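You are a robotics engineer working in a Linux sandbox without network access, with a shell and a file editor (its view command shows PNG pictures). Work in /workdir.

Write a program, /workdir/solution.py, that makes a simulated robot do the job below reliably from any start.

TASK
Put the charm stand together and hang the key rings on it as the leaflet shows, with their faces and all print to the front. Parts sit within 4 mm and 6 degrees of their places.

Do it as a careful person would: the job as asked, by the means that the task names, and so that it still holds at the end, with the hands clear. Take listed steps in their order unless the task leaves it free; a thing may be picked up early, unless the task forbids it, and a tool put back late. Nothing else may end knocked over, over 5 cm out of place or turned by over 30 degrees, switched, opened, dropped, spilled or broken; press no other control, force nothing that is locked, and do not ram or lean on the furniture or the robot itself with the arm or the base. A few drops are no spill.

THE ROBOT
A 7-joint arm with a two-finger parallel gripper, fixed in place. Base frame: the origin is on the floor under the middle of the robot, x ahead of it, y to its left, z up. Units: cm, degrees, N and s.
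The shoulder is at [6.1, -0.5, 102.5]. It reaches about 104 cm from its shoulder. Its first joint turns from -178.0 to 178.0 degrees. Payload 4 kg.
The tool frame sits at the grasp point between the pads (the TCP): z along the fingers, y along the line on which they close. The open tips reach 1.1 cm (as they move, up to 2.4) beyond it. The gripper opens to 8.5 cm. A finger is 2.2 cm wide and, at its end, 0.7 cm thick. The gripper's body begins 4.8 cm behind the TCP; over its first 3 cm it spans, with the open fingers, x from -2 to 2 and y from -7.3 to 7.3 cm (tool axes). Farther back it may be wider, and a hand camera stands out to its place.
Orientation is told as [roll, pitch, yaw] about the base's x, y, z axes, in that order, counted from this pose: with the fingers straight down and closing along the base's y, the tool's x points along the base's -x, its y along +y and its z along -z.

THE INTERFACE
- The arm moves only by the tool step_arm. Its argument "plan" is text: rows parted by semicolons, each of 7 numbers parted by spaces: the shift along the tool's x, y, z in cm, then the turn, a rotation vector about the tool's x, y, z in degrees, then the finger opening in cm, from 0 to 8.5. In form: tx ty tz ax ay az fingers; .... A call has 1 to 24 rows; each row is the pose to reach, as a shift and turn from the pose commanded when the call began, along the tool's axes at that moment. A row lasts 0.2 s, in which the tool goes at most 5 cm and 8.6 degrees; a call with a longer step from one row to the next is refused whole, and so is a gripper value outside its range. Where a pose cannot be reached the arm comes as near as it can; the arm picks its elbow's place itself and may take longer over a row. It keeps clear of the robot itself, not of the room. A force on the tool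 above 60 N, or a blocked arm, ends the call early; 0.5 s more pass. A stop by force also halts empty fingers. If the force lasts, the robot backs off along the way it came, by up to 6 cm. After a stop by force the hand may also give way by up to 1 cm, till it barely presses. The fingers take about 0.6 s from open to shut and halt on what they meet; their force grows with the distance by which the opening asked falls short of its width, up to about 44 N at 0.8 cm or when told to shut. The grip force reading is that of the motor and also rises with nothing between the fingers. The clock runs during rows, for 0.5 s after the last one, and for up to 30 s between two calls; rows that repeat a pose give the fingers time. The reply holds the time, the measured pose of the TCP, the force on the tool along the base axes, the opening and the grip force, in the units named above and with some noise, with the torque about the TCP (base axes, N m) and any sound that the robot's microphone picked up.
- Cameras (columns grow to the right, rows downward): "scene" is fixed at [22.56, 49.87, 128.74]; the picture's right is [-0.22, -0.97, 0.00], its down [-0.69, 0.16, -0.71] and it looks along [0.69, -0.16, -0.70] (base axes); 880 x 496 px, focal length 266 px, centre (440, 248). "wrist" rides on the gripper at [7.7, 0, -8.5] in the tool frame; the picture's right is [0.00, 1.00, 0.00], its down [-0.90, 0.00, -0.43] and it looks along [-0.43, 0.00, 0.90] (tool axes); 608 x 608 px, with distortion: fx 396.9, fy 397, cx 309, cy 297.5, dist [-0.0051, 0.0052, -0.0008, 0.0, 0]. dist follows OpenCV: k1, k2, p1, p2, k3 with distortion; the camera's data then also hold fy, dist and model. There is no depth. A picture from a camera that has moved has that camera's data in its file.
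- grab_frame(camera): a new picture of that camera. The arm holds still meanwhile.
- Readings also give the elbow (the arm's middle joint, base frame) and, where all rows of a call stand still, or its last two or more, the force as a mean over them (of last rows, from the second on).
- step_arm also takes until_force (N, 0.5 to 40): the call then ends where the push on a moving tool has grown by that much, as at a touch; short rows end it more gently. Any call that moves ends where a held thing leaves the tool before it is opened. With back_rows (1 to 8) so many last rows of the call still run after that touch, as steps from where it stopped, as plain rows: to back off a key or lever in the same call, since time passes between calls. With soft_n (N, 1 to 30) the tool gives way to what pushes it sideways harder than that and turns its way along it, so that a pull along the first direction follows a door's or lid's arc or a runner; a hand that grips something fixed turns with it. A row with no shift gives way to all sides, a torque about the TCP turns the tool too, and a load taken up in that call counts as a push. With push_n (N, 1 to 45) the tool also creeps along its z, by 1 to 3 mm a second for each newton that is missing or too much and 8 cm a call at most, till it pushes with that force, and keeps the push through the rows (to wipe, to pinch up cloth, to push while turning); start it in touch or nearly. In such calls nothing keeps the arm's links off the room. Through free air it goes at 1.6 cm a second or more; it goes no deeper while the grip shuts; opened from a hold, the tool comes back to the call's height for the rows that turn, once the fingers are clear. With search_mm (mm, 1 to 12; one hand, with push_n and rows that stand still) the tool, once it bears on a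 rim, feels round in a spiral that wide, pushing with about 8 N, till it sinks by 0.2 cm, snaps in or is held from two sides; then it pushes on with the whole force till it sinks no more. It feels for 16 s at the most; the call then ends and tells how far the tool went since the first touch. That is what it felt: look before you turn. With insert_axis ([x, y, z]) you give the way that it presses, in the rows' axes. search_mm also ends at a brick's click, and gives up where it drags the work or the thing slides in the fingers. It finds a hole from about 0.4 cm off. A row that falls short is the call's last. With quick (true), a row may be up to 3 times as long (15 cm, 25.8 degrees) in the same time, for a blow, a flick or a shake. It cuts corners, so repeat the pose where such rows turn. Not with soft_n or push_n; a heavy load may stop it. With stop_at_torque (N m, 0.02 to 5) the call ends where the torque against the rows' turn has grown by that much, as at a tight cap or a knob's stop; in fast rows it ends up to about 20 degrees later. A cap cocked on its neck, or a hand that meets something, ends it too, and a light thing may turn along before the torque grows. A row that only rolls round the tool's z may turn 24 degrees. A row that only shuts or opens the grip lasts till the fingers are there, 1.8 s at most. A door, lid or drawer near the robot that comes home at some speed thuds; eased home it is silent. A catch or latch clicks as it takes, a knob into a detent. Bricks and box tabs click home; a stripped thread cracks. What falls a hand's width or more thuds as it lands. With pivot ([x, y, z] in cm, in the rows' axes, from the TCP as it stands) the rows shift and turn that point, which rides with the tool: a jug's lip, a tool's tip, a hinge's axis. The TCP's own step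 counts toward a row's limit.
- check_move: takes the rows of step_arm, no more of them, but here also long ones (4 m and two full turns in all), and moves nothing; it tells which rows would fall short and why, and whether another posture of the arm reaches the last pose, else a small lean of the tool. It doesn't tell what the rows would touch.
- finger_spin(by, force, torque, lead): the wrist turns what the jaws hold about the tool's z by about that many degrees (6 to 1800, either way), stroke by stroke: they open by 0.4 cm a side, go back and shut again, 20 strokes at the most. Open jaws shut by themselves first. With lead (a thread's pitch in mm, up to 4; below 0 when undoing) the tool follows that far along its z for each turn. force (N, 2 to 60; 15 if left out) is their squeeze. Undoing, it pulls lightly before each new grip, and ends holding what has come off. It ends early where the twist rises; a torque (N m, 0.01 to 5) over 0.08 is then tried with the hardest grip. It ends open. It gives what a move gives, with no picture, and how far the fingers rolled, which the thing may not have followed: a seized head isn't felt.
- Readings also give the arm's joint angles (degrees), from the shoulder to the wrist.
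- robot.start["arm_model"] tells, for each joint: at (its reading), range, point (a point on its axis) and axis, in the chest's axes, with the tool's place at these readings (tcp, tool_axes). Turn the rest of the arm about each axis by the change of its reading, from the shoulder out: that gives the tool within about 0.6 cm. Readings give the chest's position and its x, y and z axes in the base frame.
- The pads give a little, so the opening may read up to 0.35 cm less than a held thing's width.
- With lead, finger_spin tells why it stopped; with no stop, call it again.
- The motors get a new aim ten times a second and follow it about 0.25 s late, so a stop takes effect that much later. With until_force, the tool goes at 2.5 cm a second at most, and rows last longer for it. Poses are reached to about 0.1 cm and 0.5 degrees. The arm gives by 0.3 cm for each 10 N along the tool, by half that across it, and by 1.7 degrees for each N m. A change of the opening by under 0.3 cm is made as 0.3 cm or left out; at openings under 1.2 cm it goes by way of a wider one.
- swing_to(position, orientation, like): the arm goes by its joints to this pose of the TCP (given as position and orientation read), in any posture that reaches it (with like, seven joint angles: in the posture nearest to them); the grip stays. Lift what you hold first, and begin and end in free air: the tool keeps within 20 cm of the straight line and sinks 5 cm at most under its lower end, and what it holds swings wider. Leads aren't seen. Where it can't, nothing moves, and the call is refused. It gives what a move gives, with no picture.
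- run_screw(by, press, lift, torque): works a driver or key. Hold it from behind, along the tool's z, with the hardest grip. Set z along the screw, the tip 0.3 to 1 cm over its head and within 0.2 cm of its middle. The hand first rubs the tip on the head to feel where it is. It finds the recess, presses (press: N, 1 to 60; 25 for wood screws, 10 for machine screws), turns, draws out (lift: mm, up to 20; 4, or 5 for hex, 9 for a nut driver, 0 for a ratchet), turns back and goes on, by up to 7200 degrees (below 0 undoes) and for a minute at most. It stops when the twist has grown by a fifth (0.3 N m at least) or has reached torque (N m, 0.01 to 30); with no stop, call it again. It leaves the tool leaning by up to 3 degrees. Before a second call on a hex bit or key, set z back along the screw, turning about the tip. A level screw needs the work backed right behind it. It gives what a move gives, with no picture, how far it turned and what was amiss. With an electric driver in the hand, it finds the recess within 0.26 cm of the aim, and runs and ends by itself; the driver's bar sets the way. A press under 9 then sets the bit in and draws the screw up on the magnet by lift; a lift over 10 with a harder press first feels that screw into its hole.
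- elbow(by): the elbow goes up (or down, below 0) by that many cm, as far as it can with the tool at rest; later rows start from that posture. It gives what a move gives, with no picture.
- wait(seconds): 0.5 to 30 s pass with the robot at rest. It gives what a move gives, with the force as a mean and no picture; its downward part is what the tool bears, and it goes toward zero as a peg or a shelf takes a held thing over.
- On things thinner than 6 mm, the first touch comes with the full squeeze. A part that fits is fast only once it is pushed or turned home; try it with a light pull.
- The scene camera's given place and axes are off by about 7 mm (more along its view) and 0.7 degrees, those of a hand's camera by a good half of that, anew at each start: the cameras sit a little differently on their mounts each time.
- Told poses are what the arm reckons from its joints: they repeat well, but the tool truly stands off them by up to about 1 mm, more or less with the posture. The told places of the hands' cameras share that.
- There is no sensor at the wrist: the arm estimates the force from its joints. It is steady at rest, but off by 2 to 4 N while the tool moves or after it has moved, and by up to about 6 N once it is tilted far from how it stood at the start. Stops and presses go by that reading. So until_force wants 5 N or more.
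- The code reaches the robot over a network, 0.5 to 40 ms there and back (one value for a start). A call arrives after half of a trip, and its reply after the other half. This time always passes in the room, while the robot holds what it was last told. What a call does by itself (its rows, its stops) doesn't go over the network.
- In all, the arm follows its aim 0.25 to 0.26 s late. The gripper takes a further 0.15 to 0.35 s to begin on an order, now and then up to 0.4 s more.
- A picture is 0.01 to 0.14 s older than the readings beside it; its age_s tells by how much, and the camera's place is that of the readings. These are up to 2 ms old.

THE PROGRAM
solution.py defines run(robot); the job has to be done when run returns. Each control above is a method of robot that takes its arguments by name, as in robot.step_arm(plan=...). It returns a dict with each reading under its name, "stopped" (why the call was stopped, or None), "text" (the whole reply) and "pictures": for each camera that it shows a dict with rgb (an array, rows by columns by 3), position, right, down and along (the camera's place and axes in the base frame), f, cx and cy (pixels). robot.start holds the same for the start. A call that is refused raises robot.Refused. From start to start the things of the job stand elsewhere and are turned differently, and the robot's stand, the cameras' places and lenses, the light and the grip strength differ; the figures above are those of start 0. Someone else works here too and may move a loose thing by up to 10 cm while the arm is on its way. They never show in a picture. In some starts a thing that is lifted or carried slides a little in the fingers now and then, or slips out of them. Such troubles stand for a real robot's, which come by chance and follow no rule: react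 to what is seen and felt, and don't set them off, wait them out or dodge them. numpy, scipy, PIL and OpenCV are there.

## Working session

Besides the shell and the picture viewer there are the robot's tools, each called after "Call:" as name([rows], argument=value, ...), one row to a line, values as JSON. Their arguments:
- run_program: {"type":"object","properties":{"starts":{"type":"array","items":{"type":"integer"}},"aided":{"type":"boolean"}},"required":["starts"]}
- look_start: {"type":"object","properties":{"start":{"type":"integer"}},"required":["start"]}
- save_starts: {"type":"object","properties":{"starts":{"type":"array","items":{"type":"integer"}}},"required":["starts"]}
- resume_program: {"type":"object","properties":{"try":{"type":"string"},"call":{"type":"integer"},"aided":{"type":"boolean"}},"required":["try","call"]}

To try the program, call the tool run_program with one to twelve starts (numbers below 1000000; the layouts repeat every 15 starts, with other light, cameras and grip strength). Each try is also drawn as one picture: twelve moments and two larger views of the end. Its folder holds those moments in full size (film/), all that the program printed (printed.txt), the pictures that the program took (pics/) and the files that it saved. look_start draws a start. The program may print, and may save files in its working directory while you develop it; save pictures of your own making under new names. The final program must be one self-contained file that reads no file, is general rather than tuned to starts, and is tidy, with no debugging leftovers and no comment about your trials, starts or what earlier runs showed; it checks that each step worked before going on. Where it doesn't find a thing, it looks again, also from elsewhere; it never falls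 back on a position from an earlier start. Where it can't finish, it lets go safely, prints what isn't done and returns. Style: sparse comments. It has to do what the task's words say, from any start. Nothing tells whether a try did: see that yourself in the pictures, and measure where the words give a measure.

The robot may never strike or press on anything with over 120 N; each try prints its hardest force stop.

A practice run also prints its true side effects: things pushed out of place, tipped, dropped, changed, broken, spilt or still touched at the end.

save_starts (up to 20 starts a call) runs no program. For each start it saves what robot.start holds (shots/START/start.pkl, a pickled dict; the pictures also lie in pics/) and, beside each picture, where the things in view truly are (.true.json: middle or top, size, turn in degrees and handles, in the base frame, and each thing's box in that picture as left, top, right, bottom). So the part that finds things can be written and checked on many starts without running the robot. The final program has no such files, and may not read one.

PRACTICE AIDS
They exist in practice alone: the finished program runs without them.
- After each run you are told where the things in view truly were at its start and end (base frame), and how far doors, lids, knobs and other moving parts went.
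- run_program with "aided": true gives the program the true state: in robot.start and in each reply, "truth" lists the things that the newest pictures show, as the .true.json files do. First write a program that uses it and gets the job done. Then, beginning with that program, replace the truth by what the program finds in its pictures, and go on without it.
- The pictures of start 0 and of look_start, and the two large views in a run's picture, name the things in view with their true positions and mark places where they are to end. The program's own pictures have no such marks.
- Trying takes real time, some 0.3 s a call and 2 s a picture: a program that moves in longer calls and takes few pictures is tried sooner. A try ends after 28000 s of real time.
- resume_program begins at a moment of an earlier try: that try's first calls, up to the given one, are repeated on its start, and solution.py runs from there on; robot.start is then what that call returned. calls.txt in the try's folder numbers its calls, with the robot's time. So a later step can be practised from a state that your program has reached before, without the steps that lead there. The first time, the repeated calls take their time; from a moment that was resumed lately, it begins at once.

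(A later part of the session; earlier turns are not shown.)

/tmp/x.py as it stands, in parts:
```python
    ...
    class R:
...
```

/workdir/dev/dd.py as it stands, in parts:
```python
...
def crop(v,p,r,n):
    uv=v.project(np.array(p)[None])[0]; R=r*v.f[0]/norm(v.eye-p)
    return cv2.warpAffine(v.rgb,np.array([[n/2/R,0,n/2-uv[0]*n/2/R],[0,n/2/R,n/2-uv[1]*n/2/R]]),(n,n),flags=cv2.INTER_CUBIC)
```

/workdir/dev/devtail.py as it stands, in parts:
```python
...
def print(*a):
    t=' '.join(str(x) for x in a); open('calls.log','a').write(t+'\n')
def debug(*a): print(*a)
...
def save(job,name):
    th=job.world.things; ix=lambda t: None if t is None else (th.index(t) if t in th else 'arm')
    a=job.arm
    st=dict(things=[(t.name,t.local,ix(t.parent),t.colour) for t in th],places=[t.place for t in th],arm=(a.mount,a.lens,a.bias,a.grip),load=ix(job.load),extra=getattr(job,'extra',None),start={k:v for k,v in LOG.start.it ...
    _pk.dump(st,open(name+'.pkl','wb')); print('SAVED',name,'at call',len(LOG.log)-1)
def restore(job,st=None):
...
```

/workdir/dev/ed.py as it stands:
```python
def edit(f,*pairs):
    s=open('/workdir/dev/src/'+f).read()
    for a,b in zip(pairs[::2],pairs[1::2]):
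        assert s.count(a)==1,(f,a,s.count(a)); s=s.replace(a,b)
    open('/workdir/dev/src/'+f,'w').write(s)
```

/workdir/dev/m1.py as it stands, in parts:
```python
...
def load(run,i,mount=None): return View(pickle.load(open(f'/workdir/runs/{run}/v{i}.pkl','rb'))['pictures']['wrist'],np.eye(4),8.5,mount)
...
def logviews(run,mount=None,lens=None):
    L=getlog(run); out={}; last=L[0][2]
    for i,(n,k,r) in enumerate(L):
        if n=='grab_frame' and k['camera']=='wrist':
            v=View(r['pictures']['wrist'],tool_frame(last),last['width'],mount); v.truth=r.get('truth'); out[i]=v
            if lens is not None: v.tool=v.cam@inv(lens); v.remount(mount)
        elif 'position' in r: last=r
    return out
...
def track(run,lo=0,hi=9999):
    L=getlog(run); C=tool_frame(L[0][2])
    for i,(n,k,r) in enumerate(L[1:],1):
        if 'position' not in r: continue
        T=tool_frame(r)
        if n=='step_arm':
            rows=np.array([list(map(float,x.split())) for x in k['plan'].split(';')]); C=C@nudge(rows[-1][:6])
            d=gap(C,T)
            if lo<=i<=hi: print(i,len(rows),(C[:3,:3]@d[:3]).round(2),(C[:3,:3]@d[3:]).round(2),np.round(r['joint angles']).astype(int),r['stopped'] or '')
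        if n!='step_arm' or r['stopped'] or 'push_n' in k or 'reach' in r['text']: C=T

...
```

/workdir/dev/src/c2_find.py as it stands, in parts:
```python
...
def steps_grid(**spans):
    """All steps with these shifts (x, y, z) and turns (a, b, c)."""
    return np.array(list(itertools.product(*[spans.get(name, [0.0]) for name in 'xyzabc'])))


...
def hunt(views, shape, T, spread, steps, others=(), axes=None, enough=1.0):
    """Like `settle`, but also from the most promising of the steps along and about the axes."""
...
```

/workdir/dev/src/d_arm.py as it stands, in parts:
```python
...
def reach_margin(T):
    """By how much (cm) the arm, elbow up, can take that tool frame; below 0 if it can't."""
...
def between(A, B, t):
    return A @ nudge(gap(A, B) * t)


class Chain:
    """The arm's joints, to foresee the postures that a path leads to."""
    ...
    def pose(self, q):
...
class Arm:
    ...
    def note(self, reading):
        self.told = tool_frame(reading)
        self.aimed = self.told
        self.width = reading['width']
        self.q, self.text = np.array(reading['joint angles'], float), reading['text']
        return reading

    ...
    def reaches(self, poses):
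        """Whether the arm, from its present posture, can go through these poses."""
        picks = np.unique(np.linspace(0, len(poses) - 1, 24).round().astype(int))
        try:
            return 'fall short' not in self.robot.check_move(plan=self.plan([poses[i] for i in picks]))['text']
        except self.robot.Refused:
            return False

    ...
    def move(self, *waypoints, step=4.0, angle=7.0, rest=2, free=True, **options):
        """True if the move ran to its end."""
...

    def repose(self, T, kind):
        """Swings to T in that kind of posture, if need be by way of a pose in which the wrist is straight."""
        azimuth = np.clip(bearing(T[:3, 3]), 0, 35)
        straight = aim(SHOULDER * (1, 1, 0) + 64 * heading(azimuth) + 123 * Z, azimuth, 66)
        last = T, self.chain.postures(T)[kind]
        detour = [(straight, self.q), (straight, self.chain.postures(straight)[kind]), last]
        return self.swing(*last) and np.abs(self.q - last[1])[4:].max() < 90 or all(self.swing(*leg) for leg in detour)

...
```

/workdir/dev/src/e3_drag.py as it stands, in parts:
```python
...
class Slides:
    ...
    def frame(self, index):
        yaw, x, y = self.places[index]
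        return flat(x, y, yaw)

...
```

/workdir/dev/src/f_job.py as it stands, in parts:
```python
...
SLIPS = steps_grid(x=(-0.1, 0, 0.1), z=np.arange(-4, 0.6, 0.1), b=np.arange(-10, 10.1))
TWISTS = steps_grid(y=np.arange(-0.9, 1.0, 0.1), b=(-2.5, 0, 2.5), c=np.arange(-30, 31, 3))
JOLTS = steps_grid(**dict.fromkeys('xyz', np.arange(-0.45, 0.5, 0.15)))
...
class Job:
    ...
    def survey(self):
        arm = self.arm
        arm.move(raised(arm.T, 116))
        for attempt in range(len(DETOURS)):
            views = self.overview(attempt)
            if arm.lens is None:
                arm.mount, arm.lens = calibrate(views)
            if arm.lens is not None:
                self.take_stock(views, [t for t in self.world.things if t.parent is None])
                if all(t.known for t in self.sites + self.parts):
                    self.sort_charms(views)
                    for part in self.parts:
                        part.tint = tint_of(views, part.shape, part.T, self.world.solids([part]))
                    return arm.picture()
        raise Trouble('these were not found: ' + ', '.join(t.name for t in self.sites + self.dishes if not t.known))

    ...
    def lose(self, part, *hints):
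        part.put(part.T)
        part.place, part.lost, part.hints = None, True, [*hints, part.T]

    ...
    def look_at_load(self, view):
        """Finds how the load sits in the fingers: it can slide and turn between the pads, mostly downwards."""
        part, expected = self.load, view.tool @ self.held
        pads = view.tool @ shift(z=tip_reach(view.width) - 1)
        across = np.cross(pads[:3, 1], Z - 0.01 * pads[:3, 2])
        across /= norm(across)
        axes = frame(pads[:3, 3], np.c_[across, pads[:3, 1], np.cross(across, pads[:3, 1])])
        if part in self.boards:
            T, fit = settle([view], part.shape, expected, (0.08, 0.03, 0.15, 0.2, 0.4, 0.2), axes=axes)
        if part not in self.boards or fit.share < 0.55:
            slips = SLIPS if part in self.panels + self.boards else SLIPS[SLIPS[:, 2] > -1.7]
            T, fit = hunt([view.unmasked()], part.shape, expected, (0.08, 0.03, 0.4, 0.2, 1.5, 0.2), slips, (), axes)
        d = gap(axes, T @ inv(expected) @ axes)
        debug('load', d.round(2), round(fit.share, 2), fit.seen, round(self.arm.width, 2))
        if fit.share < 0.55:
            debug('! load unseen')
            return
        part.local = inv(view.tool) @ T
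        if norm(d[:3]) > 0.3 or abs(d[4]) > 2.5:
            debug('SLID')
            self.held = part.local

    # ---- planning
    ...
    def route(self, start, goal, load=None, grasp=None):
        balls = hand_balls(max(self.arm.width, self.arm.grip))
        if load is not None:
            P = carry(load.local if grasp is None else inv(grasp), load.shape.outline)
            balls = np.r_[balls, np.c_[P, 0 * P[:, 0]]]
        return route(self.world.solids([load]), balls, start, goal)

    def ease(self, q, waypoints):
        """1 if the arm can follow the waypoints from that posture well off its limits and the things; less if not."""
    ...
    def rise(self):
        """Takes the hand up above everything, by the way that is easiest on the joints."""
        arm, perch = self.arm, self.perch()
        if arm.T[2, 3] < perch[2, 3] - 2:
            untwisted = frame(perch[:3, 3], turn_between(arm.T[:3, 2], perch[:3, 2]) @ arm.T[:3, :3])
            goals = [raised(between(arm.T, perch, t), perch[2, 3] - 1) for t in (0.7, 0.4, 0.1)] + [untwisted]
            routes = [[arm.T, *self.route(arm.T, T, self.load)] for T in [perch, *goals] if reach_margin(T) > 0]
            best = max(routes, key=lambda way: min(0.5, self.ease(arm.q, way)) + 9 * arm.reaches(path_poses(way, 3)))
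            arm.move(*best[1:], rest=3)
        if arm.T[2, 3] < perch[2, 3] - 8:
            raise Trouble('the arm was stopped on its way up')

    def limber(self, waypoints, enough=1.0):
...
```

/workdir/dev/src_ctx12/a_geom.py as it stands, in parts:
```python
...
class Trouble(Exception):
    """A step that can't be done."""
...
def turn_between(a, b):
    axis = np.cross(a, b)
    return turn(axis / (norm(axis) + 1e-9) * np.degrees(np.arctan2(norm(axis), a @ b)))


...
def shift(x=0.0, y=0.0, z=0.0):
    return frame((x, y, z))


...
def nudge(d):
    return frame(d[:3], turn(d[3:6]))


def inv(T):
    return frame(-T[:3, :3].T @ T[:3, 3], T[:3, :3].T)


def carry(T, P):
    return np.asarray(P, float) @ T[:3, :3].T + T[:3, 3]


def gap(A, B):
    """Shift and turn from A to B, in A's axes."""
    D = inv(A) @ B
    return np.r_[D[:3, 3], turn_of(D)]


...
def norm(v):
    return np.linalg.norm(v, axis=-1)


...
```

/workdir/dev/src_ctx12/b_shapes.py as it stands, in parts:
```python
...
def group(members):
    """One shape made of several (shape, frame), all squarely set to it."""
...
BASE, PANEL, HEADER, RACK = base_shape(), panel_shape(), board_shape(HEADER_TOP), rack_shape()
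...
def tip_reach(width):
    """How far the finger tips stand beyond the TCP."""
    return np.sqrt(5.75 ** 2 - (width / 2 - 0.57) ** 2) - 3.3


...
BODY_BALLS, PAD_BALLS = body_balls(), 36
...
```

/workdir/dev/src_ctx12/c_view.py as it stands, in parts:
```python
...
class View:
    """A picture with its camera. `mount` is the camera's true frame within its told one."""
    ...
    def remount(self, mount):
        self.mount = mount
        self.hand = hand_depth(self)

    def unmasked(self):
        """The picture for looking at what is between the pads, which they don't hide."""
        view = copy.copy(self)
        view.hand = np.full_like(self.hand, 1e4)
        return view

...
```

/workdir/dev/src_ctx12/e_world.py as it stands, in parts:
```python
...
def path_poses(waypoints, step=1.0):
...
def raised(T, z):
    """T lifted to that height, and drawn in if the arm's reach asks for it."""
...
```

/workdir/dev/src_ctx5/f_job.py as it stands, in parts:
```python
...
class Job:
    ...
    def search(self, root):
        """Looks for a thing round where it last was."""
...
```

View /workdir/pics/a.png

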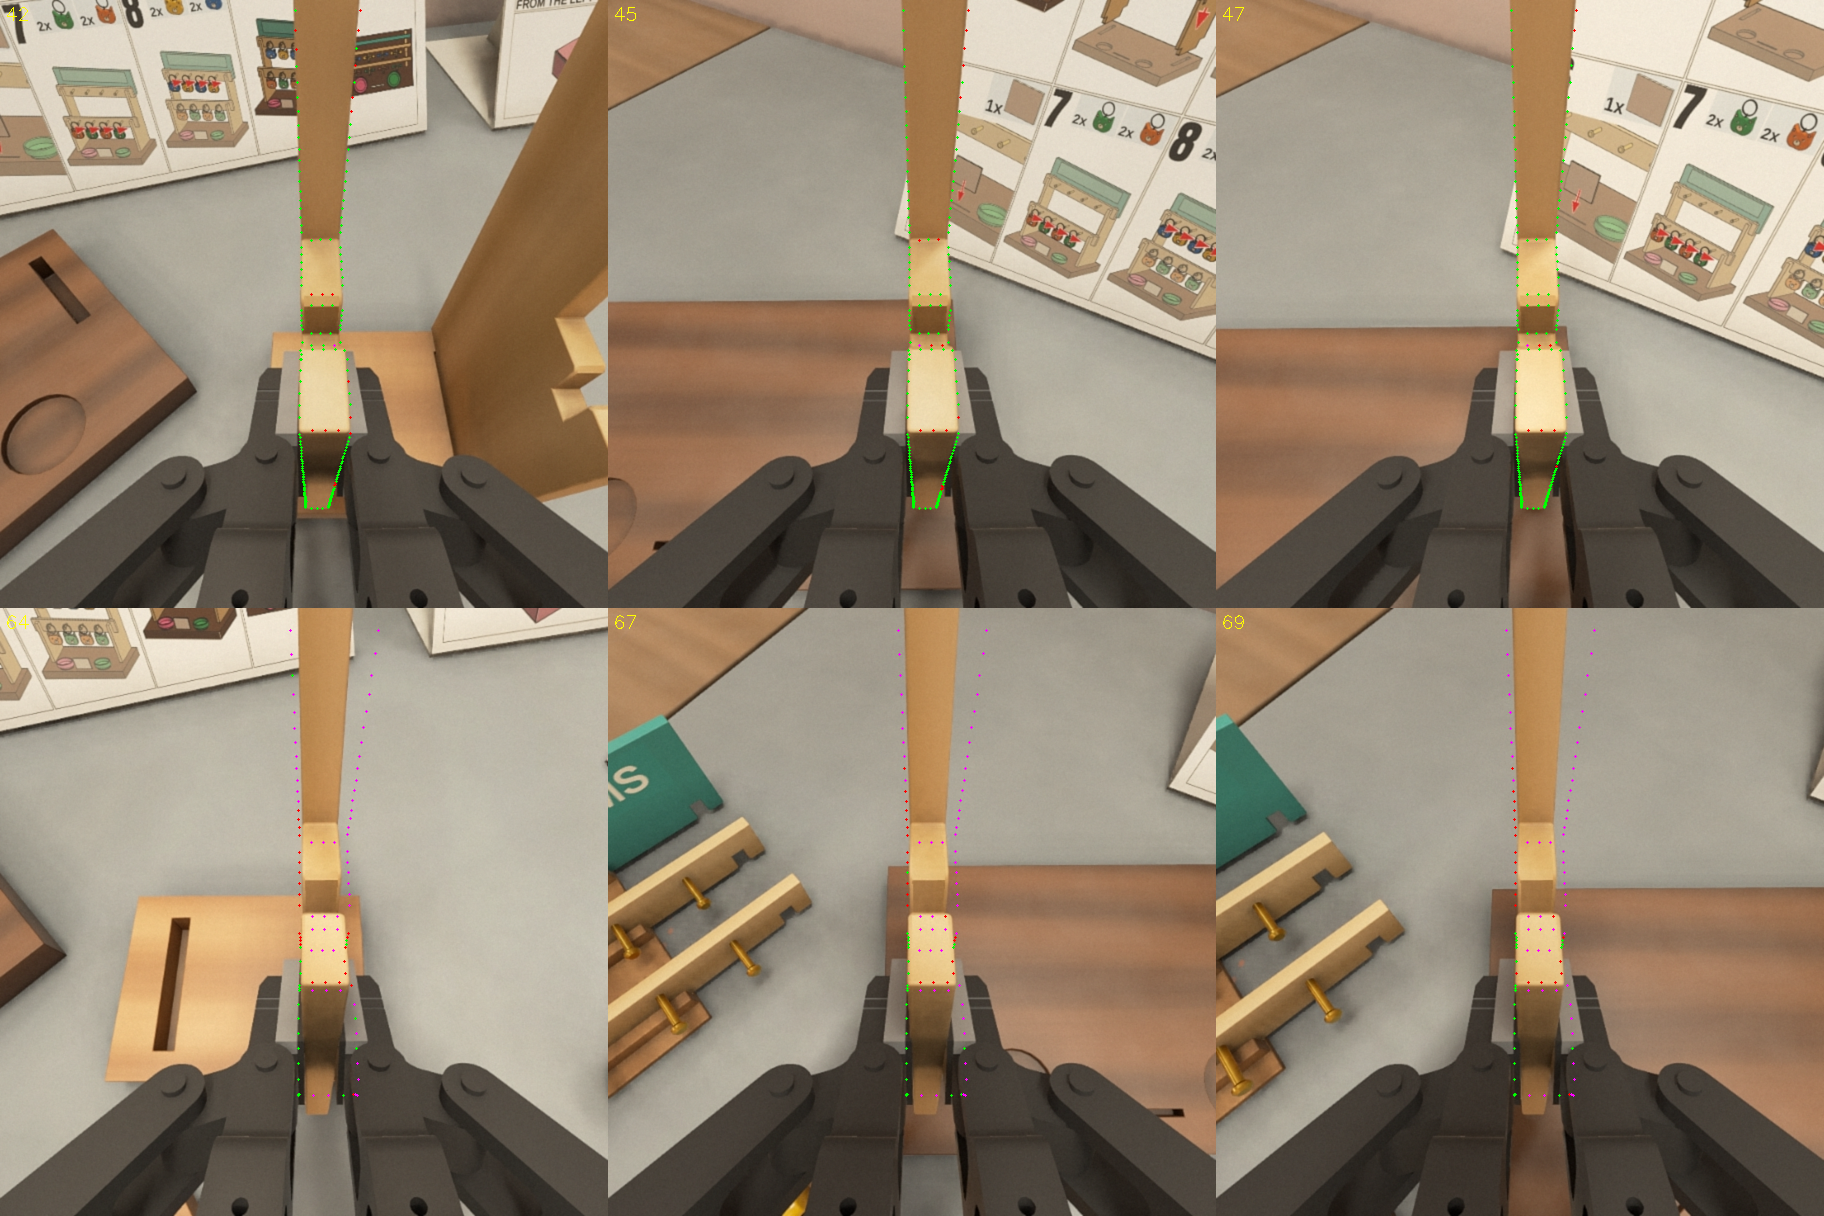

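```bash
cd /workdir/dev && export OMP_NUM_THREADS=1 && ls data | head -30; ls ../runs | tr '\n' ' ' | tail -c 900; echo; cat ../runs/03[3-9]*/calls.log ../runs/04*/calls.log 2>/dev/null | python3 -c "
import sys,re,collections,numpy as np
D=collections.defaultdict(list);k=None
for l in sys.stdin:
    if l.startswith(('STEP','RELAY')): k=re.sub(r'^\w+ (pink|green|orange|blue|yellow)? ?','',l).split()[0]+('' if l[0]=='S' else '*')
    if l.startswith('load'):
        a,b=l[6:].split(']'); D[k].append([*map(float,a.split()),float(b.split()[0])])
for k,v in D.items():
    v=np.array(v); print(k,len(v),'share pct',np.percentile(v[:,6],[0,1,5,25,50]).round(2),'slid',[(r[2],r[4],r[6]) for r in v.tolist() if abs(r[2])>.5 or abs(r[4])>3][:14])
"
```

```text
020_start6_loads.pkl
021_start100_loads.pkl
021_start9_loads.pkl
022_start102_loads.pkl
022_start103_loads.pkl
022_start104_loads.pkl
022_start112_loads.pkl
022_start113_loads.pkl
041_start156_loads.pkl
res_a.pkl
res_b.pkl
res_bare.pkl
res_c.pkl
res_d.pkl
res_e1.pkl
res_f1.pkl
res_old.pkl
2_start146 032_start149 032_start150 032_start151 033_start144 033_start146 033_start149 033_start151 033_start152 033_start153 034_start154 034_start155 034_start156 034_start157 035_start158 035_start159 035_start160 035_start161 035_start162 036_start163 036_start164 036_start165 036_start166 036_start167 036_start168 036_start169 036_start170 036_start171 036_start172 036_start173 036_start174 037_start175 037_start176 037_start177 037_start178 037_start179 037_start180 037_start181 037_start182 037_start183 037_start184 037_start185 037_start186 038_start179 038_start182 038_start185 038_start186 039_start187 039_start188 039_start189 039_start190 039_start191 039_start192 039_start193 039_start194 039_start195 039_start196 039_start197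 039_start198 040_start12 040_start13 040_start4 040_start5 040_start7 041_start144 041_start152 041_start153 041_start154 041_start155 041_start156 
side 346 share pct [0.15 0.41 0.55 0.88 0.92] slid [(-3.65, -0.1, 0.92), (-3.88, -0.73, 0.58), (-3.65, -0.92, 0.98), (-3.58, -0.66, 0.83), (-1.97, 9.67, 0.48), (-2.65, 8.8, 0.47), (-2.74, 9.73, 0.51), (-2.71, 5.13, 0.45), (-2.65, 2.51, 0.45), (-2.62, 3.35, 0.45), (-0.31, -3.85, 0.9), (-0.4, -4.72, 0.91), (-1.28, -0.28, 0.94), (-1.66, 7.74, 0.59)]
rail 290 share pct [0.75 0.82 0.94 0.97 0.98] slid [(-0.51, -0.26, 0.97)]
rail* 10 share pct [0.74 0.74 0.74 0.81 0.9 ] slid []
header 125 share pct [0.85 0.87 0.91 0.99 0.99] slid []
header* 25 share pct [0.71 0.75 0.86 0.9  0.96] slid []
dish 189 share pct [0.84 0.9  0.91 0.94 0.95] slid []
price 94 share pct [0.81 0.81 0.87 0.96 0.98] slid [(-0.53, 0.19, 0.99)]
key 733 share pct [0.74 0.81 0.86 0.9  0.93] slid [(0.12, -3.3, 0.82), (-0.53, -0.73, 0.74), (-0.19, 3.81, 0.92), (0.21, 4.78, 0.9), (-0.28, 4.33, 0.94), (-0.14, 3.08, 0.94), (-0.34, 5.06, 0.9), (0.22, 5.2, 0.88), (0.09, -4.37, 0.92), (-0.45, 3.34, 0.86), (0.02, 5.58, 0.88), (-0.34, 3.24, 0.94), (-0.04, 4.52, 0.95), (0.01, 3.88, 0.89)]
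```

```bash
cd /workdir/runs && for d in 02[3-9]* 03* 04*; do [ -f $d/calls.log ] && awk -v d=$d '/^STEP|^RELAY/{p=($2=="side")} p&&/^load/{l=$0; gsub(/[][]/," ",l); split(l,a," "); if (a[8]<0.7||a[4]<-0.8||a[6]>3||a[6]<-3) s=s" ("a[4]","a[6]","a[8]")"} END{if(s) print d,substr(s,1,170)}' $d/calls.log; done
```

```text
026_start140  (-1.75,1.01,0.93)
030_start148  (-2.15,-0.75,0.82)
035_start158  (-3.65,-0.1,0.92)
035_start159  (0.04,-0.17,0.15) (0.22,-0.91,0.2) (-3.88,-0.73,0.58)
035_start160  (-3.65,-0.92,0.98)
035_start161  (-3.58,-0.66,0.83)
035_start162  (-0.13,-0.11,0.53) (-0.1,-0.85,0.38) (-1.97,9.67,0.48) (-2.65,8.8,0.47) (-2.74,9.73,0.51) (-2.71,5.13,0.45) (-2.65,2.51,0.45) (-2.62,3.35,0.45)
036_start164  (-0.31,-3.85,0.9)
039_start191  (-0.4,-4.72,0.91)
039_start194  (-1.28,-0.28,0.94)
040_start13  (0.01,-0.23,0.6)
040_start4  (0.02,0.62,0.63) (0.01,0.18,0.69) (0.01,0.48,0.65)
040_start7  (0.03,0.11,0.69)
041_start156  (-0.,-0.89,0.51) (0.,-0.5,0.38) (-1.66,7.74,0.59) (-0.08,-3.64,0.55) (0.38,-0.74,0.55) (0.16,-4.26,0.53) (0.08,-2.96,0.53) (0.12,-3.14,0.57) (0.19,-0.05,0.59) (0.14,-0.2
```

```bash
cd /workdir/dev && export OMP_NUM_THREADS=1 && (python3 replay.py 035_start159 035_start162 039_start191 039_start194 040_start4 > s_a.log 2>&1 & python3 replay.py 035_start158 035_start160 035_start161 036_start164 040_start13 039_start190 > s_b.log 2>&1; wait); cat s_a.log s_b.log
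```

```text
035_start159 13
035_start162 12
039_start191 48
039_start194 49
040_start4 9
035_start158 10
035_start160 10
035_start161 10
036_start164 48
040_start13 9
039_start190 48
```

```bash
cd /workdir/dev && export OMP_NUM_THREADS=1 && cat > t104.py <<'E'
from m1 import *
def getview(e):
    v=View(e['pic'],e['told'],e['width'],e['mount']); v.tool=e['tool']; v.remount(e['mount']); return v
def pad_axes(view):
    pads = view.tool @ shift(z=tip_reach(view.width) - 1)
    across = np.cross(pads[:3, 1], Z - 0.01 * pads[:3, 2]); across/=norm(across)
    return frame(pads[:3, 3], np.c_[across, pads[:3, 1], np.cross(across, pads[:3, 1])])
WIDE=steps_grid(x=np.arange(-1.0,1.1,0.2),z=np.arange(-5,0.6,0.15),b=np.arange(-36,36.1,1.5))
if __name__=='__main__':
  for run,ii in (('041_start156',range(3,20,2)),('035_start159',range(13)),('035_start162',range(12))):
    D=pickle.load(open(f'data/{run}_loads.pkl','rb'))
    for k in ii:
        e=D[k]
        if e['shape']!='PANEL': continue
        v=getview(e); T=v.tool@e['held']; axes=pad_axes(v); t0=time.time()
        t=min([t for t in e['truth'] if 'panel' in t['name']],key=lambda t:norm(np.array(t['centre'])-v.tool[:3,3]))
        if norm(np.array(t['centre'])-carry(T,(0,0,10.95)))<.6: continue
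        U,fit=hunt([v.unmasked()],PANEL,T,(0.15,0.03,0.4,0.2,1.5,0.2),WIDE,(),axes)
        print(run,e['i'],gap(axes,U@inv(T)@axes).round(2),'%.2f'%fit.share,'err',((np.array(t['centre'])-carry(U,(0,0,10.95)))@U[:3,:3]).round(2),t['tilt'],round(np.degrees(np.arccos(min(1,U[2,2]))),1),'%.1fs'%(time.time()-t0))
E
python3 t104.py
```

```text
041_start156 64 [ -0.25  -0.    -1.14  -0.09 -14.89   0.05] 0.86 err [ 0.03 -0.12  0.19] 15 15.2 0.5s
041_start156 69 [ -0.27  -0.    -1.15   0.08 -14.89  -0.05] 0.88 err [ 0.04 -0.11  0.2 ] 14 14.6 0.5s
041_start156 91 [ -0.07  -0.    -1.1   -0.06 -17.06  -0.03] 0.97 err [ 0.02 -0.11  0.11] 25 25.2 0.5s
041_start156 106 [ -0.07  -0.    -1.07  -0.01 -17.78  -0.02] 0.97 err [ 0.05 -0.14  0.13] 25 25.4 0.5s
041_start156 128 [ -0.11  -0.    -1.01  -0.11 -19.47   0.01] 0.98 err [ 0.03 -0.21  0.13] 24 24.4 0.5s
041_start156 145 [ -0.1   -0.    -0.93  -0.03 -21.29   0.01] 0.97 err [ 0.06 -0.18  0.14] 25 25.7 0.5s
041_start156 169 [ -0.09  -0.    -0.85  -0.08 -22.59   0.08] 0.96 err [ 0.04 -0.12  0.12] 27 27.2 0.6s
041_start156 186 [ -0.09  -0.    -0.81  -0.05 -22.85   0.04] 0.97 err [ 0.09 -0.2   0.06] 27 27.6 0.6s
041_start156 207 [ -0.07   0.    -0.76  -0.11 -23.46   0.04] 0.98 err [ 0.07 -0.15  0.11] 29 29.4 0.5s
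035_start159 53 [ 0.02 -0.    0.03  0.01 -0.2  -0.  ] 0.15 err [ 2.57 -5.45 -6.62] 46 1.7 0.7s
035_start159 55 [ 0.02  0.01  0.25 -0.01 -0.82  0.01] 0.21 err [ 2.61 -6.28 -6.16] 59 5.1 0.7s
035_start159 67 [ 0.04  0.05 -0.12 -0.25 -1.1   0.02] 0.37 err [-0.11 -8.08 -5.71] 63 1.6 0.7s
035_start159 99 [  1.15   0.01  -0.14   0.04 -10.27   0.04] 0.99 err [-0.08  0.02  0.12] 90 90.5 0.7s
035_start159 102 [-0.28  0.   -1.08 -0.   -8.15  0.08] 0.96 err [-0.02  0.01 -0.04] 0 1.9 0.8s
035_start159 104 [-0.23 -0.   -1.08 -0.01 -8.42  0.07] 0.96 err [ 0.01 -0.03  0.02] 1 0.3 0.7s
035_start162 92 [  1.48  -0.    -2.9    0.03 -24.44   0.16] 0.94 err [-0.02 -0.22 -0.02] 26 24.0 0.7s
035_start162 94 [ 0.06 -0.03 -0.09  0.13 -1.54 -0.03] 0.39 err [ 0.02 -0.53 -4.5 ] 46 1.3 0.7s
035_start162 104 [ 0.03 -0.02 -0.29  0.1  -0.73 -0.04] 0.31 err [ 0.07 -0.71 -4.45] 55 0.6 0.7s
035_start162 114 [ 0.02 -0.03 -0.17  0.12 -0.67 -0.  ] 0.29 err [ 0.1  -0.84 -4.75] 64 0.4 0.7s
035_start162 124 [ 0.03 -0.02 -0.42  0.08 -0.42  0.04] 0.32 err [ 0.06 -0.88 -4.67] 70 0.0 0.7s
035_start162 126 [-0.01 -0.02 -0.42  0.07 -0.39  0.02] 0.35 err [ 0.01 -0.91 -4.81] 74 0.2 0.7s
035_start162 139 [ 0.   -0.02 -0.36  0.08 -0.01  0.02] 0.30 err [-0.01 -1.08 -5.37] 90 0.1 0.7s
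035_start162 152 [ 0.02 -0.05 -0.53  0.23  0.05  0.04] 0.39 err [ 0.02 -1.07 -5.27] 90 0.2 0.7s
```

```bash
cd /workdir/dev && export OMP_NUM_THREADS=1 && cat > t105.py <<'E'
from t104 import *
from multiprocessing import Pool
D=[]
for f in sorted(glob.glob('data/*_loads.pkl')):
    for e in pickle.load(open(f,'rb')):
        if e['shape']!='PANEL': continue
        T=e['tool']@e['held']; c=carry(T,(0,0,10.95)); t=min(e['truth'],key=lambda t:norm(c-t['centre']))
        if norm(t['centre']-c)<.35 and abs(t['tilt']-np.degrees(np.arccos(min(1,T[2,2]))))<1.6: D.append(e)
G=dict(old=(SLIPS,.08),wide=(steps_grid(x=np.arange(-0.6,0.7,0.15),z=np.arange(-4,0.6,0.15),b=np.arange(-36,36.1,1.5)),.08),
  wide2=(steps_grid(x=np.arange(-0.6,0.7,0.15),z=np.arange(-4,0.6,0.1),b=np.arange(-35,35.1)),.15))
def one(a):
    k,m=a; e=D[k]; v=getview(e).unmasked(); T=e['tool']@e['held']; axes=pad_axes(v); rng=np.random.default_rng(k); out=[]
    for s in (0,1,2):
        d=np.array([rng.uniform(-.3,.3)*(s==2),0,-rng.uniform(.3,2),0,rng.uniform(-30,5) if s==2 else rng.uniform(-5,5),0])*(s>0)
        U,fit=hunt([v],PANEL,inv(axes@nudge(d)@inv(axes))@T,(G[m][1],0.03,0.4,0.2,1.5,0.2),G[m][0],(),axes)
        K=[(0,-3.5,0),(0,3.5,0)]; err=(carry(U,K)-carry(T,K))@T[:3,:3]; out+=[np.abs(err[:,2]).max(),norm(err[:,:2]).max(),fit.share]
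    return out
if __name__=='__main__':
  print(len(D))
  for m in G:
    t0=time.time(); R=np.array(Pool(2).map(one,[(k,m) for k in range(len(D))])); print(m,round(time.time()-t0))
    for s in range(3): r=R[:,3*s:3*s+3]; print('  ',s,'z',np.percentile(r[:,0],[50,90,100]).round(2),'xy',np.percentile(r[:,1],[50,90,100]).round(2),'bad',((r[:,0]>.5)|(r[:,1]>.5)).sum(),'share',r[:,2].min().round(2),[(D[k]['run'],D[k]['i'],r[k].round(2).tolist()) for k in np.flatnonzero((r[:,0]>.5)|(r[:,1]>.5))[:3] if m!='old'])
E
python3 t105.py
```

```text
95
old 30
   0 z [0.07 0.14 0.23] xy [0.06 0.16 0.45] bad 0 share 0.6 []
   1 z [0.07 0.15 0.25] xy [0.06 0.15 0.46] bad 0 share 0.63 []
   2 z [0.16 4.02 5.72] xy [0.31 2.87 5.37] bad 43 share 0.0 []
wide 81
   0 z [0.07 0.15 0.27] xy [0.06 0.16 0.51] bad 1 share 0.59 [('035_start160', 101, [0.27, 0.51, 0.9])]
   1 z [0.07 0.15 0.29] xy [0.06 0.16 0.64] bad 1 share 0.59 [('035_start161', 87, [0.29, 0.64, 0.85])]
   2 z [0.09 4.74 5.72] xy [0.09 2.83 3.2 ] bad 23 share 0.0 [('021_start100', 63, [4.32, 2.83, 0.0]), ('021_start100', 77, [5.72, 2.89, 0.0]), ('021_start9', 39, [5.49, 2.94, 0.0])]
wide2 156
   0 z [0.07 0.15 0.27] xy [0.06 0.14 0.51] bad 1 share 0.66 [('035_start160', 101, [0.27, 0.51, 0.9])]
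   1 z [0.07 0.15 0.27] xy [0.06 0.16 0.51] bad 1 share 0.64 [('035_start160', 101, [0.27, 0.51, 0.9])]
   2 z [0.09 4.74 5.72] xy [0.08 2.83 3.2 ] bad 23 share 0.0 [('021_start100', 63, [4.32, 2.83, 0.0]), ('021_start100', 77, [5.72, 2.89, 0.0]), ('021_start9', 39, [5.49, 2.94, 0.0])]
```

```bash
cd /workdir && awk '/INJECT/{n++} n' runs/041_start155/calls.log | tr -s ' ' | cut -c1-210 | head -50
```

```text
! INJECT header
 #147 step_ t=272 p=[42.64, 54.13, 95.15] w=0.00 F=[0, 0, -1] q= 
Trouble: the load slipped out of the fingers.
! DROP header [43.6 54.6 87.9]
 #148 step_ until_force=15 t=277 p=[39.63, 52.55, 103.86] w=0.00 F=[-1, 0, 0] q=[110, 35, 64, 93, -17, 32, -22] 
ease -0.3 [1. 1. 1. 1. 1.]
 #155 step_ t=279 p=[39.55, 52.45, 104.08] w=8.47 F=[-1, -2, 0] q= out of reach, approached as far as the arm can: row 1 (row 1: the arm would meet the robot's body; short by 0.8 cm and 2.0 degrees)
ease -0.3 [1. 1. 1. 1. 1.]
 #162 step_ t=280 p=[39.55, 52.45, 104.08] w=8.47 F=[-1, -2, 0] q= out of reach, approached as far as the arm can: row 1 (row 1: the arm would meet the robot's body; short by 1.3 cm and 3.0 degrees)
ease -0.3 [1. 1. 1. 1. 1.]
 #169 step_ t=281 p=[39.55, 52.45, 104.08] w=8.47 F=[-1, -2, 0] q= out of reach, approached as far as the arm can: row 1 (row 1: the arm would meet the robot's body; short by 1.3 cm and 3.0 degrees)
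ease -0.3 [1. 1. 1. 1. 1.]
 #176 step_ t=282 p=[39.55, 52.45, 104.08] w=8.47 F=[-1, -2, 0] q= out of reach, approached as far as the arm can: row 1 (row 1: the arm would meet the robot's body; short by 1.3 cm and 3.0 degrees)
ease -0.3 [1. 1. 1. 1. 1.]
 #183 step_ t=284 p=[39.55, 52.45, 104.08] w=8.47 F=[-1, -2, 0] q= out of reach, approached as far as the arm can: row 1 (row 1: the arm would meet the robot's body; short by 1.3 cm and 3.0 degrees)
ease -0.3 [1. 1. 1. 1. 1.]
 #190 step_ t=285 p=[39.55, 52.45, 104.08] w=8.47 F=[-1, -2, 0] q= out of reach, approached as far as the arm can: row 1 (row 1: the arm would meet the robot's body; short by 1.3 cm and 3.0 degrees)
 #196 step_ t=286 p=[39.55, 52.45, 104.08] w=8.47 F=[-1, -2, 0] q= out of reach, approached as far as the arm can: row 1 (row 1: the arm would meet the robot's body; short by 1.3 cm and 3.0 degrees)
Trouble: the arm was stopped on its way up.
ease -0.3 [1. 1. 1. 1. 1.]
 #203 step_ t=287 p=[39.55, 52.45, 104.08] w=8.47 F=[-1, -2, 0] q= out of reach, approached as far as the arm can: row 1 (row 1: the arm would meet the robot's body; short by 1.3 cm and 3.0 degrees)
ease -0.3 [1. 1. 1. 1. 1.]
 #210 step_ t=288 p=[39.55, 52.45, 104.08] w=8.47 F=[-1, -2, 0] q= out of reach, approached as far as the arm can: row 1 (row 1: the arm would meet the robot's body; short by 1.3 cm and 3.0 degrees)
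ease -0.3 [1. 1. 1. 1. 1.]
 #217 step_ t=289 p=[39.55, 52.45, 104.08] w=8.47 F=[-1, -2, 0] q= out of reach, approached as far as the arm can: row 1 (row 1: the arm would meet the robot's body; short by 1.3 cm and 3.0 degrees)
ease -0.3 [1. 1. 1. 1. 1.]
 #224 step_ t=290 p=[39.55, 52.45, 104.08] w=8.47 F=[-1, -2, 0] q= out of reach, approached as far as the arm can: row 1 (row 1: the arm would meet the robot's body; short by 1.3 cm and 3.0 degrees)
ease -0.3 [1. 1. 1. 1. 1.]
 #231 step_ t=292 p=[39.55, 52.45, 104.08] w=8.47 F=[-1, -2, 0] q= out of reach, approached as far as the arm can: row 1 (row 1: the arm would meet the robot's body; short by 1.3 cm and 3.0 degrees)
ease -0.3 [1. 1. 1. 1. 1.]
 #238 step_ t=293 p=[39.55, 52.45, 104.08] w=8.47 F=[-1, -2, 0] q= out of reach, approached as far as the arm can: row 1 (row 1: the arm would meet the robot's body; short by 1.3 cm and 3.0 degrees)
 #244 step_ t=294 p=[39.55, 52.45, 104.08] w=8.47 F=[-1, -2, 0] q= out of reach, approached as far as the arm can: row 1 (row 1: the arm would meet the robot's body; short by 1.3 cm and 3.0 degrees)
Trouble: the arm was stopped on its way up.
ease -0.3 [1. 1. 1. 1. 1.]
 #251 step_ t=295 p=[39.55, 52.45, 104.08] w=8.47 F=[-1, -2, 0] q= out of reach, approached as far as the arm can: row 1 (row 1: the arm would meet the robot's body; short by 1.3 cm and 3.0 degrees)
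ease -0.3 [1. 1. 1. 1. 1.]
 #258 step_ t=296 p=[39.55, 52.45, 104.08] w=8.47 F=[-1, -2, 0] q= out of reach, approached as far as the arm can: row 1 (row 1: the arm would meet the robot's body; short by 1.3 cm and 3.0 degrees)
ease -0.3 [1. 1. 1. 1. 1.]
 #265 step_ t=297 p=[39.55, 52.45, 104.08] w=8.47 F=[-1, -2, 0] q= out of reach, approached as far as the arm can: row 1 (row 1: the arm would meet the robot's body; short by 1.3 cm and 3.0 degrees)
ease -0.3 [1. 1. 1. 1. 1.]
 #272 step_ t=298 p=[39.55, 52.45, 104.08] w=8.47 F=[-1, -2, 0] q= out of reach, approached as far as the arm can: row 1 (row 1: the arm would meet the robot's body; short by 1.3 cm and 3.0 degrees)
ease -0.3 [1. 1. 1. 1. 1.]
 #279 step_ t=299 p=[39.55, 52.45, 104.08] w=8.47 F=[-1, -3, 0] q= out of reach, approached as far as the arm can: row 1 (row 1: the arm would meet the robot's body; short by 1.3 cm and 3.0 degrees)
ease -0.3 [1. 1. 1. 1. 1.]
 #286 step_ t=300 p=[39.55, 52.45, 104.08] w=8.47 F=[-1, -3, 0] q= out of reach, approached as far as the arm can: row 1 (row 1: the arm would meet the robot's body; short by 1.3 cm and 3.0 degrees)
 #292 step_ t=301 p=[39.55, 52.45, 104.08] w=8.47 F=[-1, -2, 0] q= out of reach, approached as far as the arm can: row 1 (row 1: the arm would meet the robot's body; short by 1.3 cm and 3.0 degrees)
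Trouble: the arm was stopped on its way up.
ease -0.3 [1. 1. 1. 1. 1.]
 #299 step_ t=303 p=[39.55, 52.45, 104.08] w=8.47 F=[-1, -2, 0] q= out of reach, approached as far as the arm can: row 1 (row 1: the arm would meet the robot's body; short by 1.3 cm and 3.0 degrees)
ease -0.3 [1. 1. 1. 1. 1.]
```

```bash
cd /workdir/dev && cat > t106.py <<'E'
from m1 import *
P=[]
for f in sorted(glob.glob('/workdir/runs/03[679]*/pics/000_scene.json')): P.append(json.load(open(f))['position'])
P=np.array(P); print(len(P),P.min(0),P.max(0))
L=pickle.load(open('/workdir/runs/041_start155/log.pkl','rb')); ch=Chain(L[0][2]); cam=np.array(L[0][2]['pictures']['scene']['position']); print(cam)
for i in (146,147,148,155):
    r=L[i][2]; T,pts,_=ch.pose(np.array(r['joint angles'])); print(i,'elbow',pts[3].round(),'wrist',pts[5].round(),'tcp',T[:3,3].round(),'d',norm(pts[5]-cam).round(1),min(norm(carry(T,BODY_BALLS[:,:3])-cam)-BODY_BALLS[:,3]).round(1))
for i in range(149,155): print(L[i][0],L[i][2]['text'][:230].replace('\n',' | '))
E
python3 t106.py; grep -l "meet the robot" ../runs/0[234]*/calls.log | tr '\n' ' '
```

```text
36 [  5.23 -64.69 128.44] [ 40.6   64.94 145.06]
[ 40.11 -49.41 144.76]
146 elbow [  2.  29. 133.] wrist [ 24.  45. 118.] tcp [43. 54. 95.] d 99.1 95.4
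147 elbow [  1.  29. 133.] wrist [ 24.  45. 118.] tcp [43. 54. 95.] d 99.2 95.5
148 elbow [ -2.  24. 136.] wrist [ 21.  43. 127.] tcp [ 40.  53. 104.] d 96.3 92.5
155 elbow [ -2.  23. 137.] wrist [ 21.  43. 127.] tcp [ 40.  52. 104.] d 95.9 92.2
check_move would fall short: row 2, 3, 4, 5, 6, 7, 8, 9, 10, 11, 12, 13, 14, 15, 16 (row 2: the arm would meet the robot's body; short by 1.3 cm and 4.0 degrees; another posture of the arm reaches the last pose)
check_move would fall short: row 2, 3, 4, 5, 6, 7, 8, 9 (row 2: the arm would meet the robot's body; short by 1.6 cm and 3.0 degrees; another posture of the arm reaches the last pose)
check_move would fall short: row 2, 3, 4, 5, 6, 7 (row 2: the arm would meet the robot's body; short by 1.7 cm and 3.0 degrees; another posture of the arm reaches the last pose)
check_move would fall short: row 2, 3, 4, 5, 6 (row 2: the arm would meet the robot's body; short by 1.7 cm and 2.0 degrees; another posture of the arm reaches the last pose)
check_move would fall short: row 2, 3, 4, 5 (row 2: the arm would meet the robot's body; short by 1.2 cm and 0.0 degrees; another posture of the arm reaches the last pose)
check_move would fall short: row 2, 3, 4, 5, 6, 7, 8 (row 2: the arm would meet the robot's body; short by 1.8 cm and 3.0 degrees; another posture of the arm reaches the last pose)
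../runs/026_start131/calls.log ../runs/026_start136/calls.log ../runs/027_start134/calls.log ../runs/031_start149/calls.log ../runs/041_start155/calls.log 
```

```bash
cd /workdir/dev && cat > t106.py <<'E'
from m1 import *
import re
for run in '026_start131 026_start136 027_start134 031_start149 041_start155'.split():
    try: L=pickle.load(open(f'/workdir/runs/{run}/log.pkl','rb'))
    except Exception as e: print(run,'nolog'); continue
    ch=Chain(L[0][2]); print(run,'cam',L[0][2]['pictures']['scene']['position']); n=0
    for i,(nm,k,r) in enumerate(L):
        if nm=='step_arm' and 'meet the robot' in r['text'] and n<2:
            n+=1; q=np.array(r['joint angles']); T,pts,_=ch.pose(q); print('  ',i,q.round(),'elbow',pts[3].round(),'wrist',pts[5].round(),'tcp',T[:3,3].round(),re.search('out of reach.*',r['text']).group(0)[40:160])
E
python3 t106.py; grep -h "meet the robot" ../runs/026_start13[16]/calls.log ../runs/027_start134/calls.log ../runs/031_start149/calls.log | tr -s ' ' | cut -c1-250 | head -6
```

```text
026_start131 cam [  5.53  49.72 128.76]
   392 [-82. -52. -24. 113. -62. 117.  82.] elbow [  1.  33. 128.] wrist [ 17.   9. 141.] tcp [ 30.  22. 116.] rm can: row 8 (row 8: the arm would meet the robot's body; short by 0.5 cm and 1.0 degrees)
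026_start136 cam [ 22.59  64.91 144.51]
   109 [110.  -3.   7. 133.  60.  37. -95.] elbow [  7.  -2. 145.] wrist [  1.  21. 124.] tcp [ 14.  38. 101.] rm can: row 6 (row 6: the arm would meet the robot's body; short by 1.2 cm and 1.0 degrees)
027_start134 cam [ 40.46 -64.39 145.04]
   229 [ 103.   52.  148.   97.  108. -118. -115.] elbow [  0.  33. 128.] wrist [ 21.  18. 146.] tcp [ 32.  32. 121.] rm can: row 7 (row 7: the arm would meet the robot's body; short by 1.8 cm and 2.0 degrees)
031_start149 cam [ 22.17 -64.31 144.9 ]
   152 [  60.   13.  -55.  132.   77.   56. -126.] elbow [ 11.   8. 144.] wrist [ -2.  24. 120.] tcp [15. 39. 99.] rm can: row 7 (row 7: the arm would meet the robot's body; short by 2.3 cm and 3.0 degrees)
   175 [  58.   13.  -56.  132.   78.   55. -125.] elbow [ 11.   7. 144.] wrist [ -1.  24. 120.] tcp [15. 39. 99.] rm can: row 7 (row 7: the arm would meet the robot's body; short by 2.5 cm and 4.0 degrees)
041_start155 cam [ 40.11 -49.41 144.76]
   155 [110.  35.  64.  93. -17.  33. -22.] elbow [ -2.  23. 137.] wrist [ 21.  43. 127.] tcp [ 40.  52. 104.] rm can: row 1 (row 1: the arm would meet the robot's body; short by 0.8 cm and 2.0 degrees)
   162 [110.  35.  64.  93. -17.  33. -22.] elbow [ -2.  23. 137.] wrist [ 21.  43. 127.] tcp [ 40.  52. 104.] rm can: row 1 (row 1: the arm would meet the robot's body; short by 1.3 cm and 3.0 degrees)
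 #392 step_ t=766 p=[29.87, 22.18, 116.4] w=8.47 F=[-2, 0, 2] q=[-82, -52, -24, 112, -61, 117, 82] out of reach, approached as far as the arm can: row 8 (row 8: the arm would meet the robot's body; short by 0.5 cm and 1.0 degrees)
 #109 step_ t=261 p=[13.82, 37.56, 101.03] w=8.51 F=[1, 0, 0] q=[110, -2, 7, 133, 60, 37, -95] out of reach, approached as far as the arm can: row 6 (row 6: the arm would meet the robot's body; short by 1.2 cm and 1.0 degrees)
 #229 step_ t=507 p=[32.22, 32.27, 120.95] w=3.68 F=[0, 1, 0] q=[103, 52, 147, 96, 108, -117, -114] out of reach, approached as far as the arm can: row 7 (row 7: the arm would meet the robot's body; short by 1.8 cm and 2.0 degrees)
 #152 step_ t=300 p=[14.92, 39.18, 98.94] w=8.53 F=[1, 1, -2] q=[59, 13, -55, 131, 76, 56, -125] out of reach, approached as far as the arm can: row 7 (row 7: the arm would meet the robot's body; short by 2.3 cm and 3.0 degrees)
 #175 step_ t=326 p=[15.19, 39.27, 99.07] w=8.53 F=[0, 3, -1] q=[58, 13, -55, 131, 77, 55, -125] out of reach, approached as far as the arm can: row 7 (row 7: the arm would meet the robot's body; short by 2.5 cm and 4.0 degrees)
 #198 step_ t=352 p=[15.11, 39.32, 98.87] w=8.53 F=[1, 1, -2] q=[59, 13, -54, 131, 77, 56, -125] out of reach, approached as far as the arm can: row 7 (row 7: the arm would meet the robot's body; short by 2.5 cm and 4.0 degrees)
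```

```bash
cd /workdir && ls runs/041_start155/film | tail -4; python3 -c "
from PIL import Image
import glob
f=sorted(glob.glob('runs/041_start155/film/*'))
print(f[-3:]); im=Image.open('runs/041_start155/film.png'); im.crop((0,590,1280,1000)).save('pics/a.png')"
```

```text
08_223s.png
09_265s.png
10_294s.png
11_326s.png
['runs/041_start155/film/09_265s.png', 'runs/041_start155/film/10_294s.png', 'runs/041_start155/film/11_326s.png']
```

View /workdir/pics/a.png

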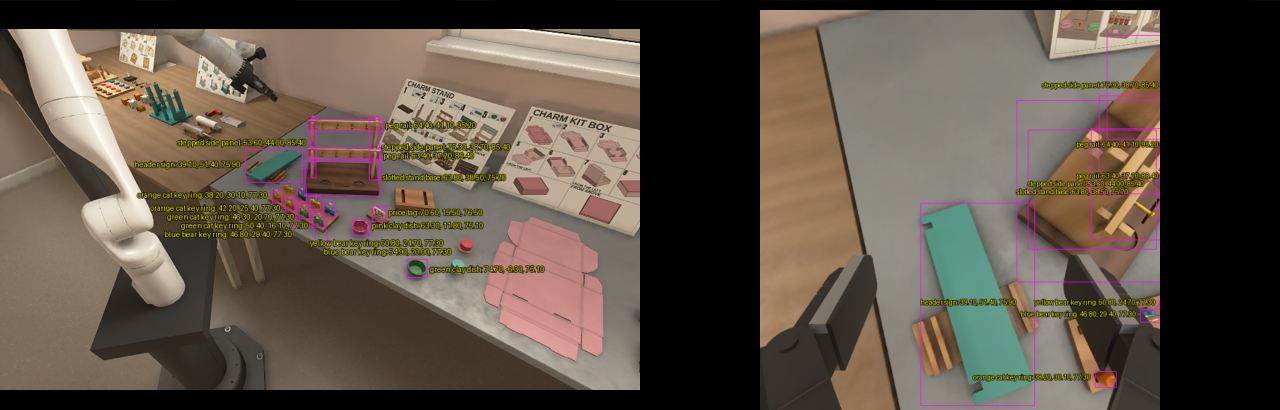

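```bash
cd /workdir/dev && python3 - <<'E'
from ed import edit
edit('f_job.py','''        arm, perch = self.arm, self.perch()
        if arm.T[2, 3] < perch[2, 3] - 2:
            untwisted = frame(perch[:3, 3], turn_between(arm.T[:3, 2], perch[:3, 2]) @ arm.T[:3, :3])
            goals = [raised(between(arm.T, perch, t), perch[2, 3] - 1) for t in (0.7, 0.4, 0.1)] + [untwisted]
            routes = [[arm.T, *self.route(arm.T, T, self.load)] for T in [perch, *goals] if reach_margin(T) > 0]
            best = max(routes, key=lambda way: min(0.5, self.ease(arm.q, way)) + 9 * arm.reaches(path_poses(way, 3)))
            arm.move(*best[1:], rest=3)
        if arm.T[2, 3] < perch[2, 3] - 8:
            raise Trouble('the arm was stopped on its way up')
''','''        arm = self.arm
        for _ in range(3):
            perch = self.perch()
            if arm.T[2, 3] < perch[2, 3] - 2:
                untwisted = frame(perch[:3, 3], turn_between(arm.T[:3, 2], perch[:3, 2]) @ arm.T[:3, :3])
                goals = [raised(between(arm.T, perch, t), perch[2, 3] - 1) for t in (0.7, 0.4, 0.1)] + [untwisted]
                routes = [[arm.T, *self.route(arm.T, T, self.load)] for T in [perch, *goals] if reach_margin(T) > 0]
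                best = max(routes, key=lambda r: min(0.5, self.ease(arm.q, r)) + 9 * arm.reaches(path_poses(r, 3)))
                arm.move(*best[1:], rest=3)
            if arm.T[2, 3] > perch[2, 3] - 8:
                return
            arm.lift_elbow()
        raise Trouble('the arm was stopped on its way up')
''',
"""TWISTS =""","""PANEL_SLIPS = steps_grid(x=np.arange(-0.45, 0.5, 0.15), z=np.arange(-4, 0.6, 0.12), b=np.arange(-36, 37, 1.2))
TWISTS =""",
"""            slips = SLIPS if part in self.panels + self.boards else SLIPS[SLIPS[:, 2] > -1.7]
""","""            slips = PANEL_SLIPS if part in self.panels else SLIPS if part in self.boards else SLIPS[SLIPS[:, 2] > -1.7]
""","""        if fit.share < 0.55:
            debug('! load unseen')
            return
        part.local = inv(view.tool) @ T
        if norm(d[:3]) > 0.3 or abs(d[4]) > 2.5:
            debug('SLID')
            self.held = part.local
""","""        slid = norm(d[:3]) > 0.3 or abs(d[4]) > 2.5
        debug('! load unseen' if fit.share < (0.65 if slid else 0.55) else 'SLID' if slid else '')
        if fit.share > (0.65 if slid else 0.55):
            part.local = inv(view.tool) @ T
            self.held = part.local if slid else self.held
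""")
edit('d_arm.py','''    def repose(self, T, kind):''','''    def lift_elbow(self):
        with contextlib.suppress(self.robot.Refused):
            self.note(self.robot.elbow(by=12))

    def repose(self, T, kind):''')
E
cat > x12.py <<'E'
def run(robot):
    j=Job(robot); restore(j); j.boards[2].lost=True; j.lose(j.boards[2]); j.boards[2].local=frame((43.6,54.6,87.9))
    j.boards[2].hints=[j.boards[2].local]; j.boards[2].tint=np.array([-0.6,0.3,0.3])
    j.rise(); print('UP',j.arm.T[:3,3],j.arm.q)
E
cd .. && python3 dev/build.py dev/x12.py runs/041_start155/end.pkl; sed -n 146,151p runs/041_start155/calls.txt | cut -c1-100
```

```text
146 271.2 s step_arm
147 272.5 s step_arm
148 277.4 s step_arm
149 277.6 s check_move
150 277.9 s check_move
151 277.9 s check_move
```

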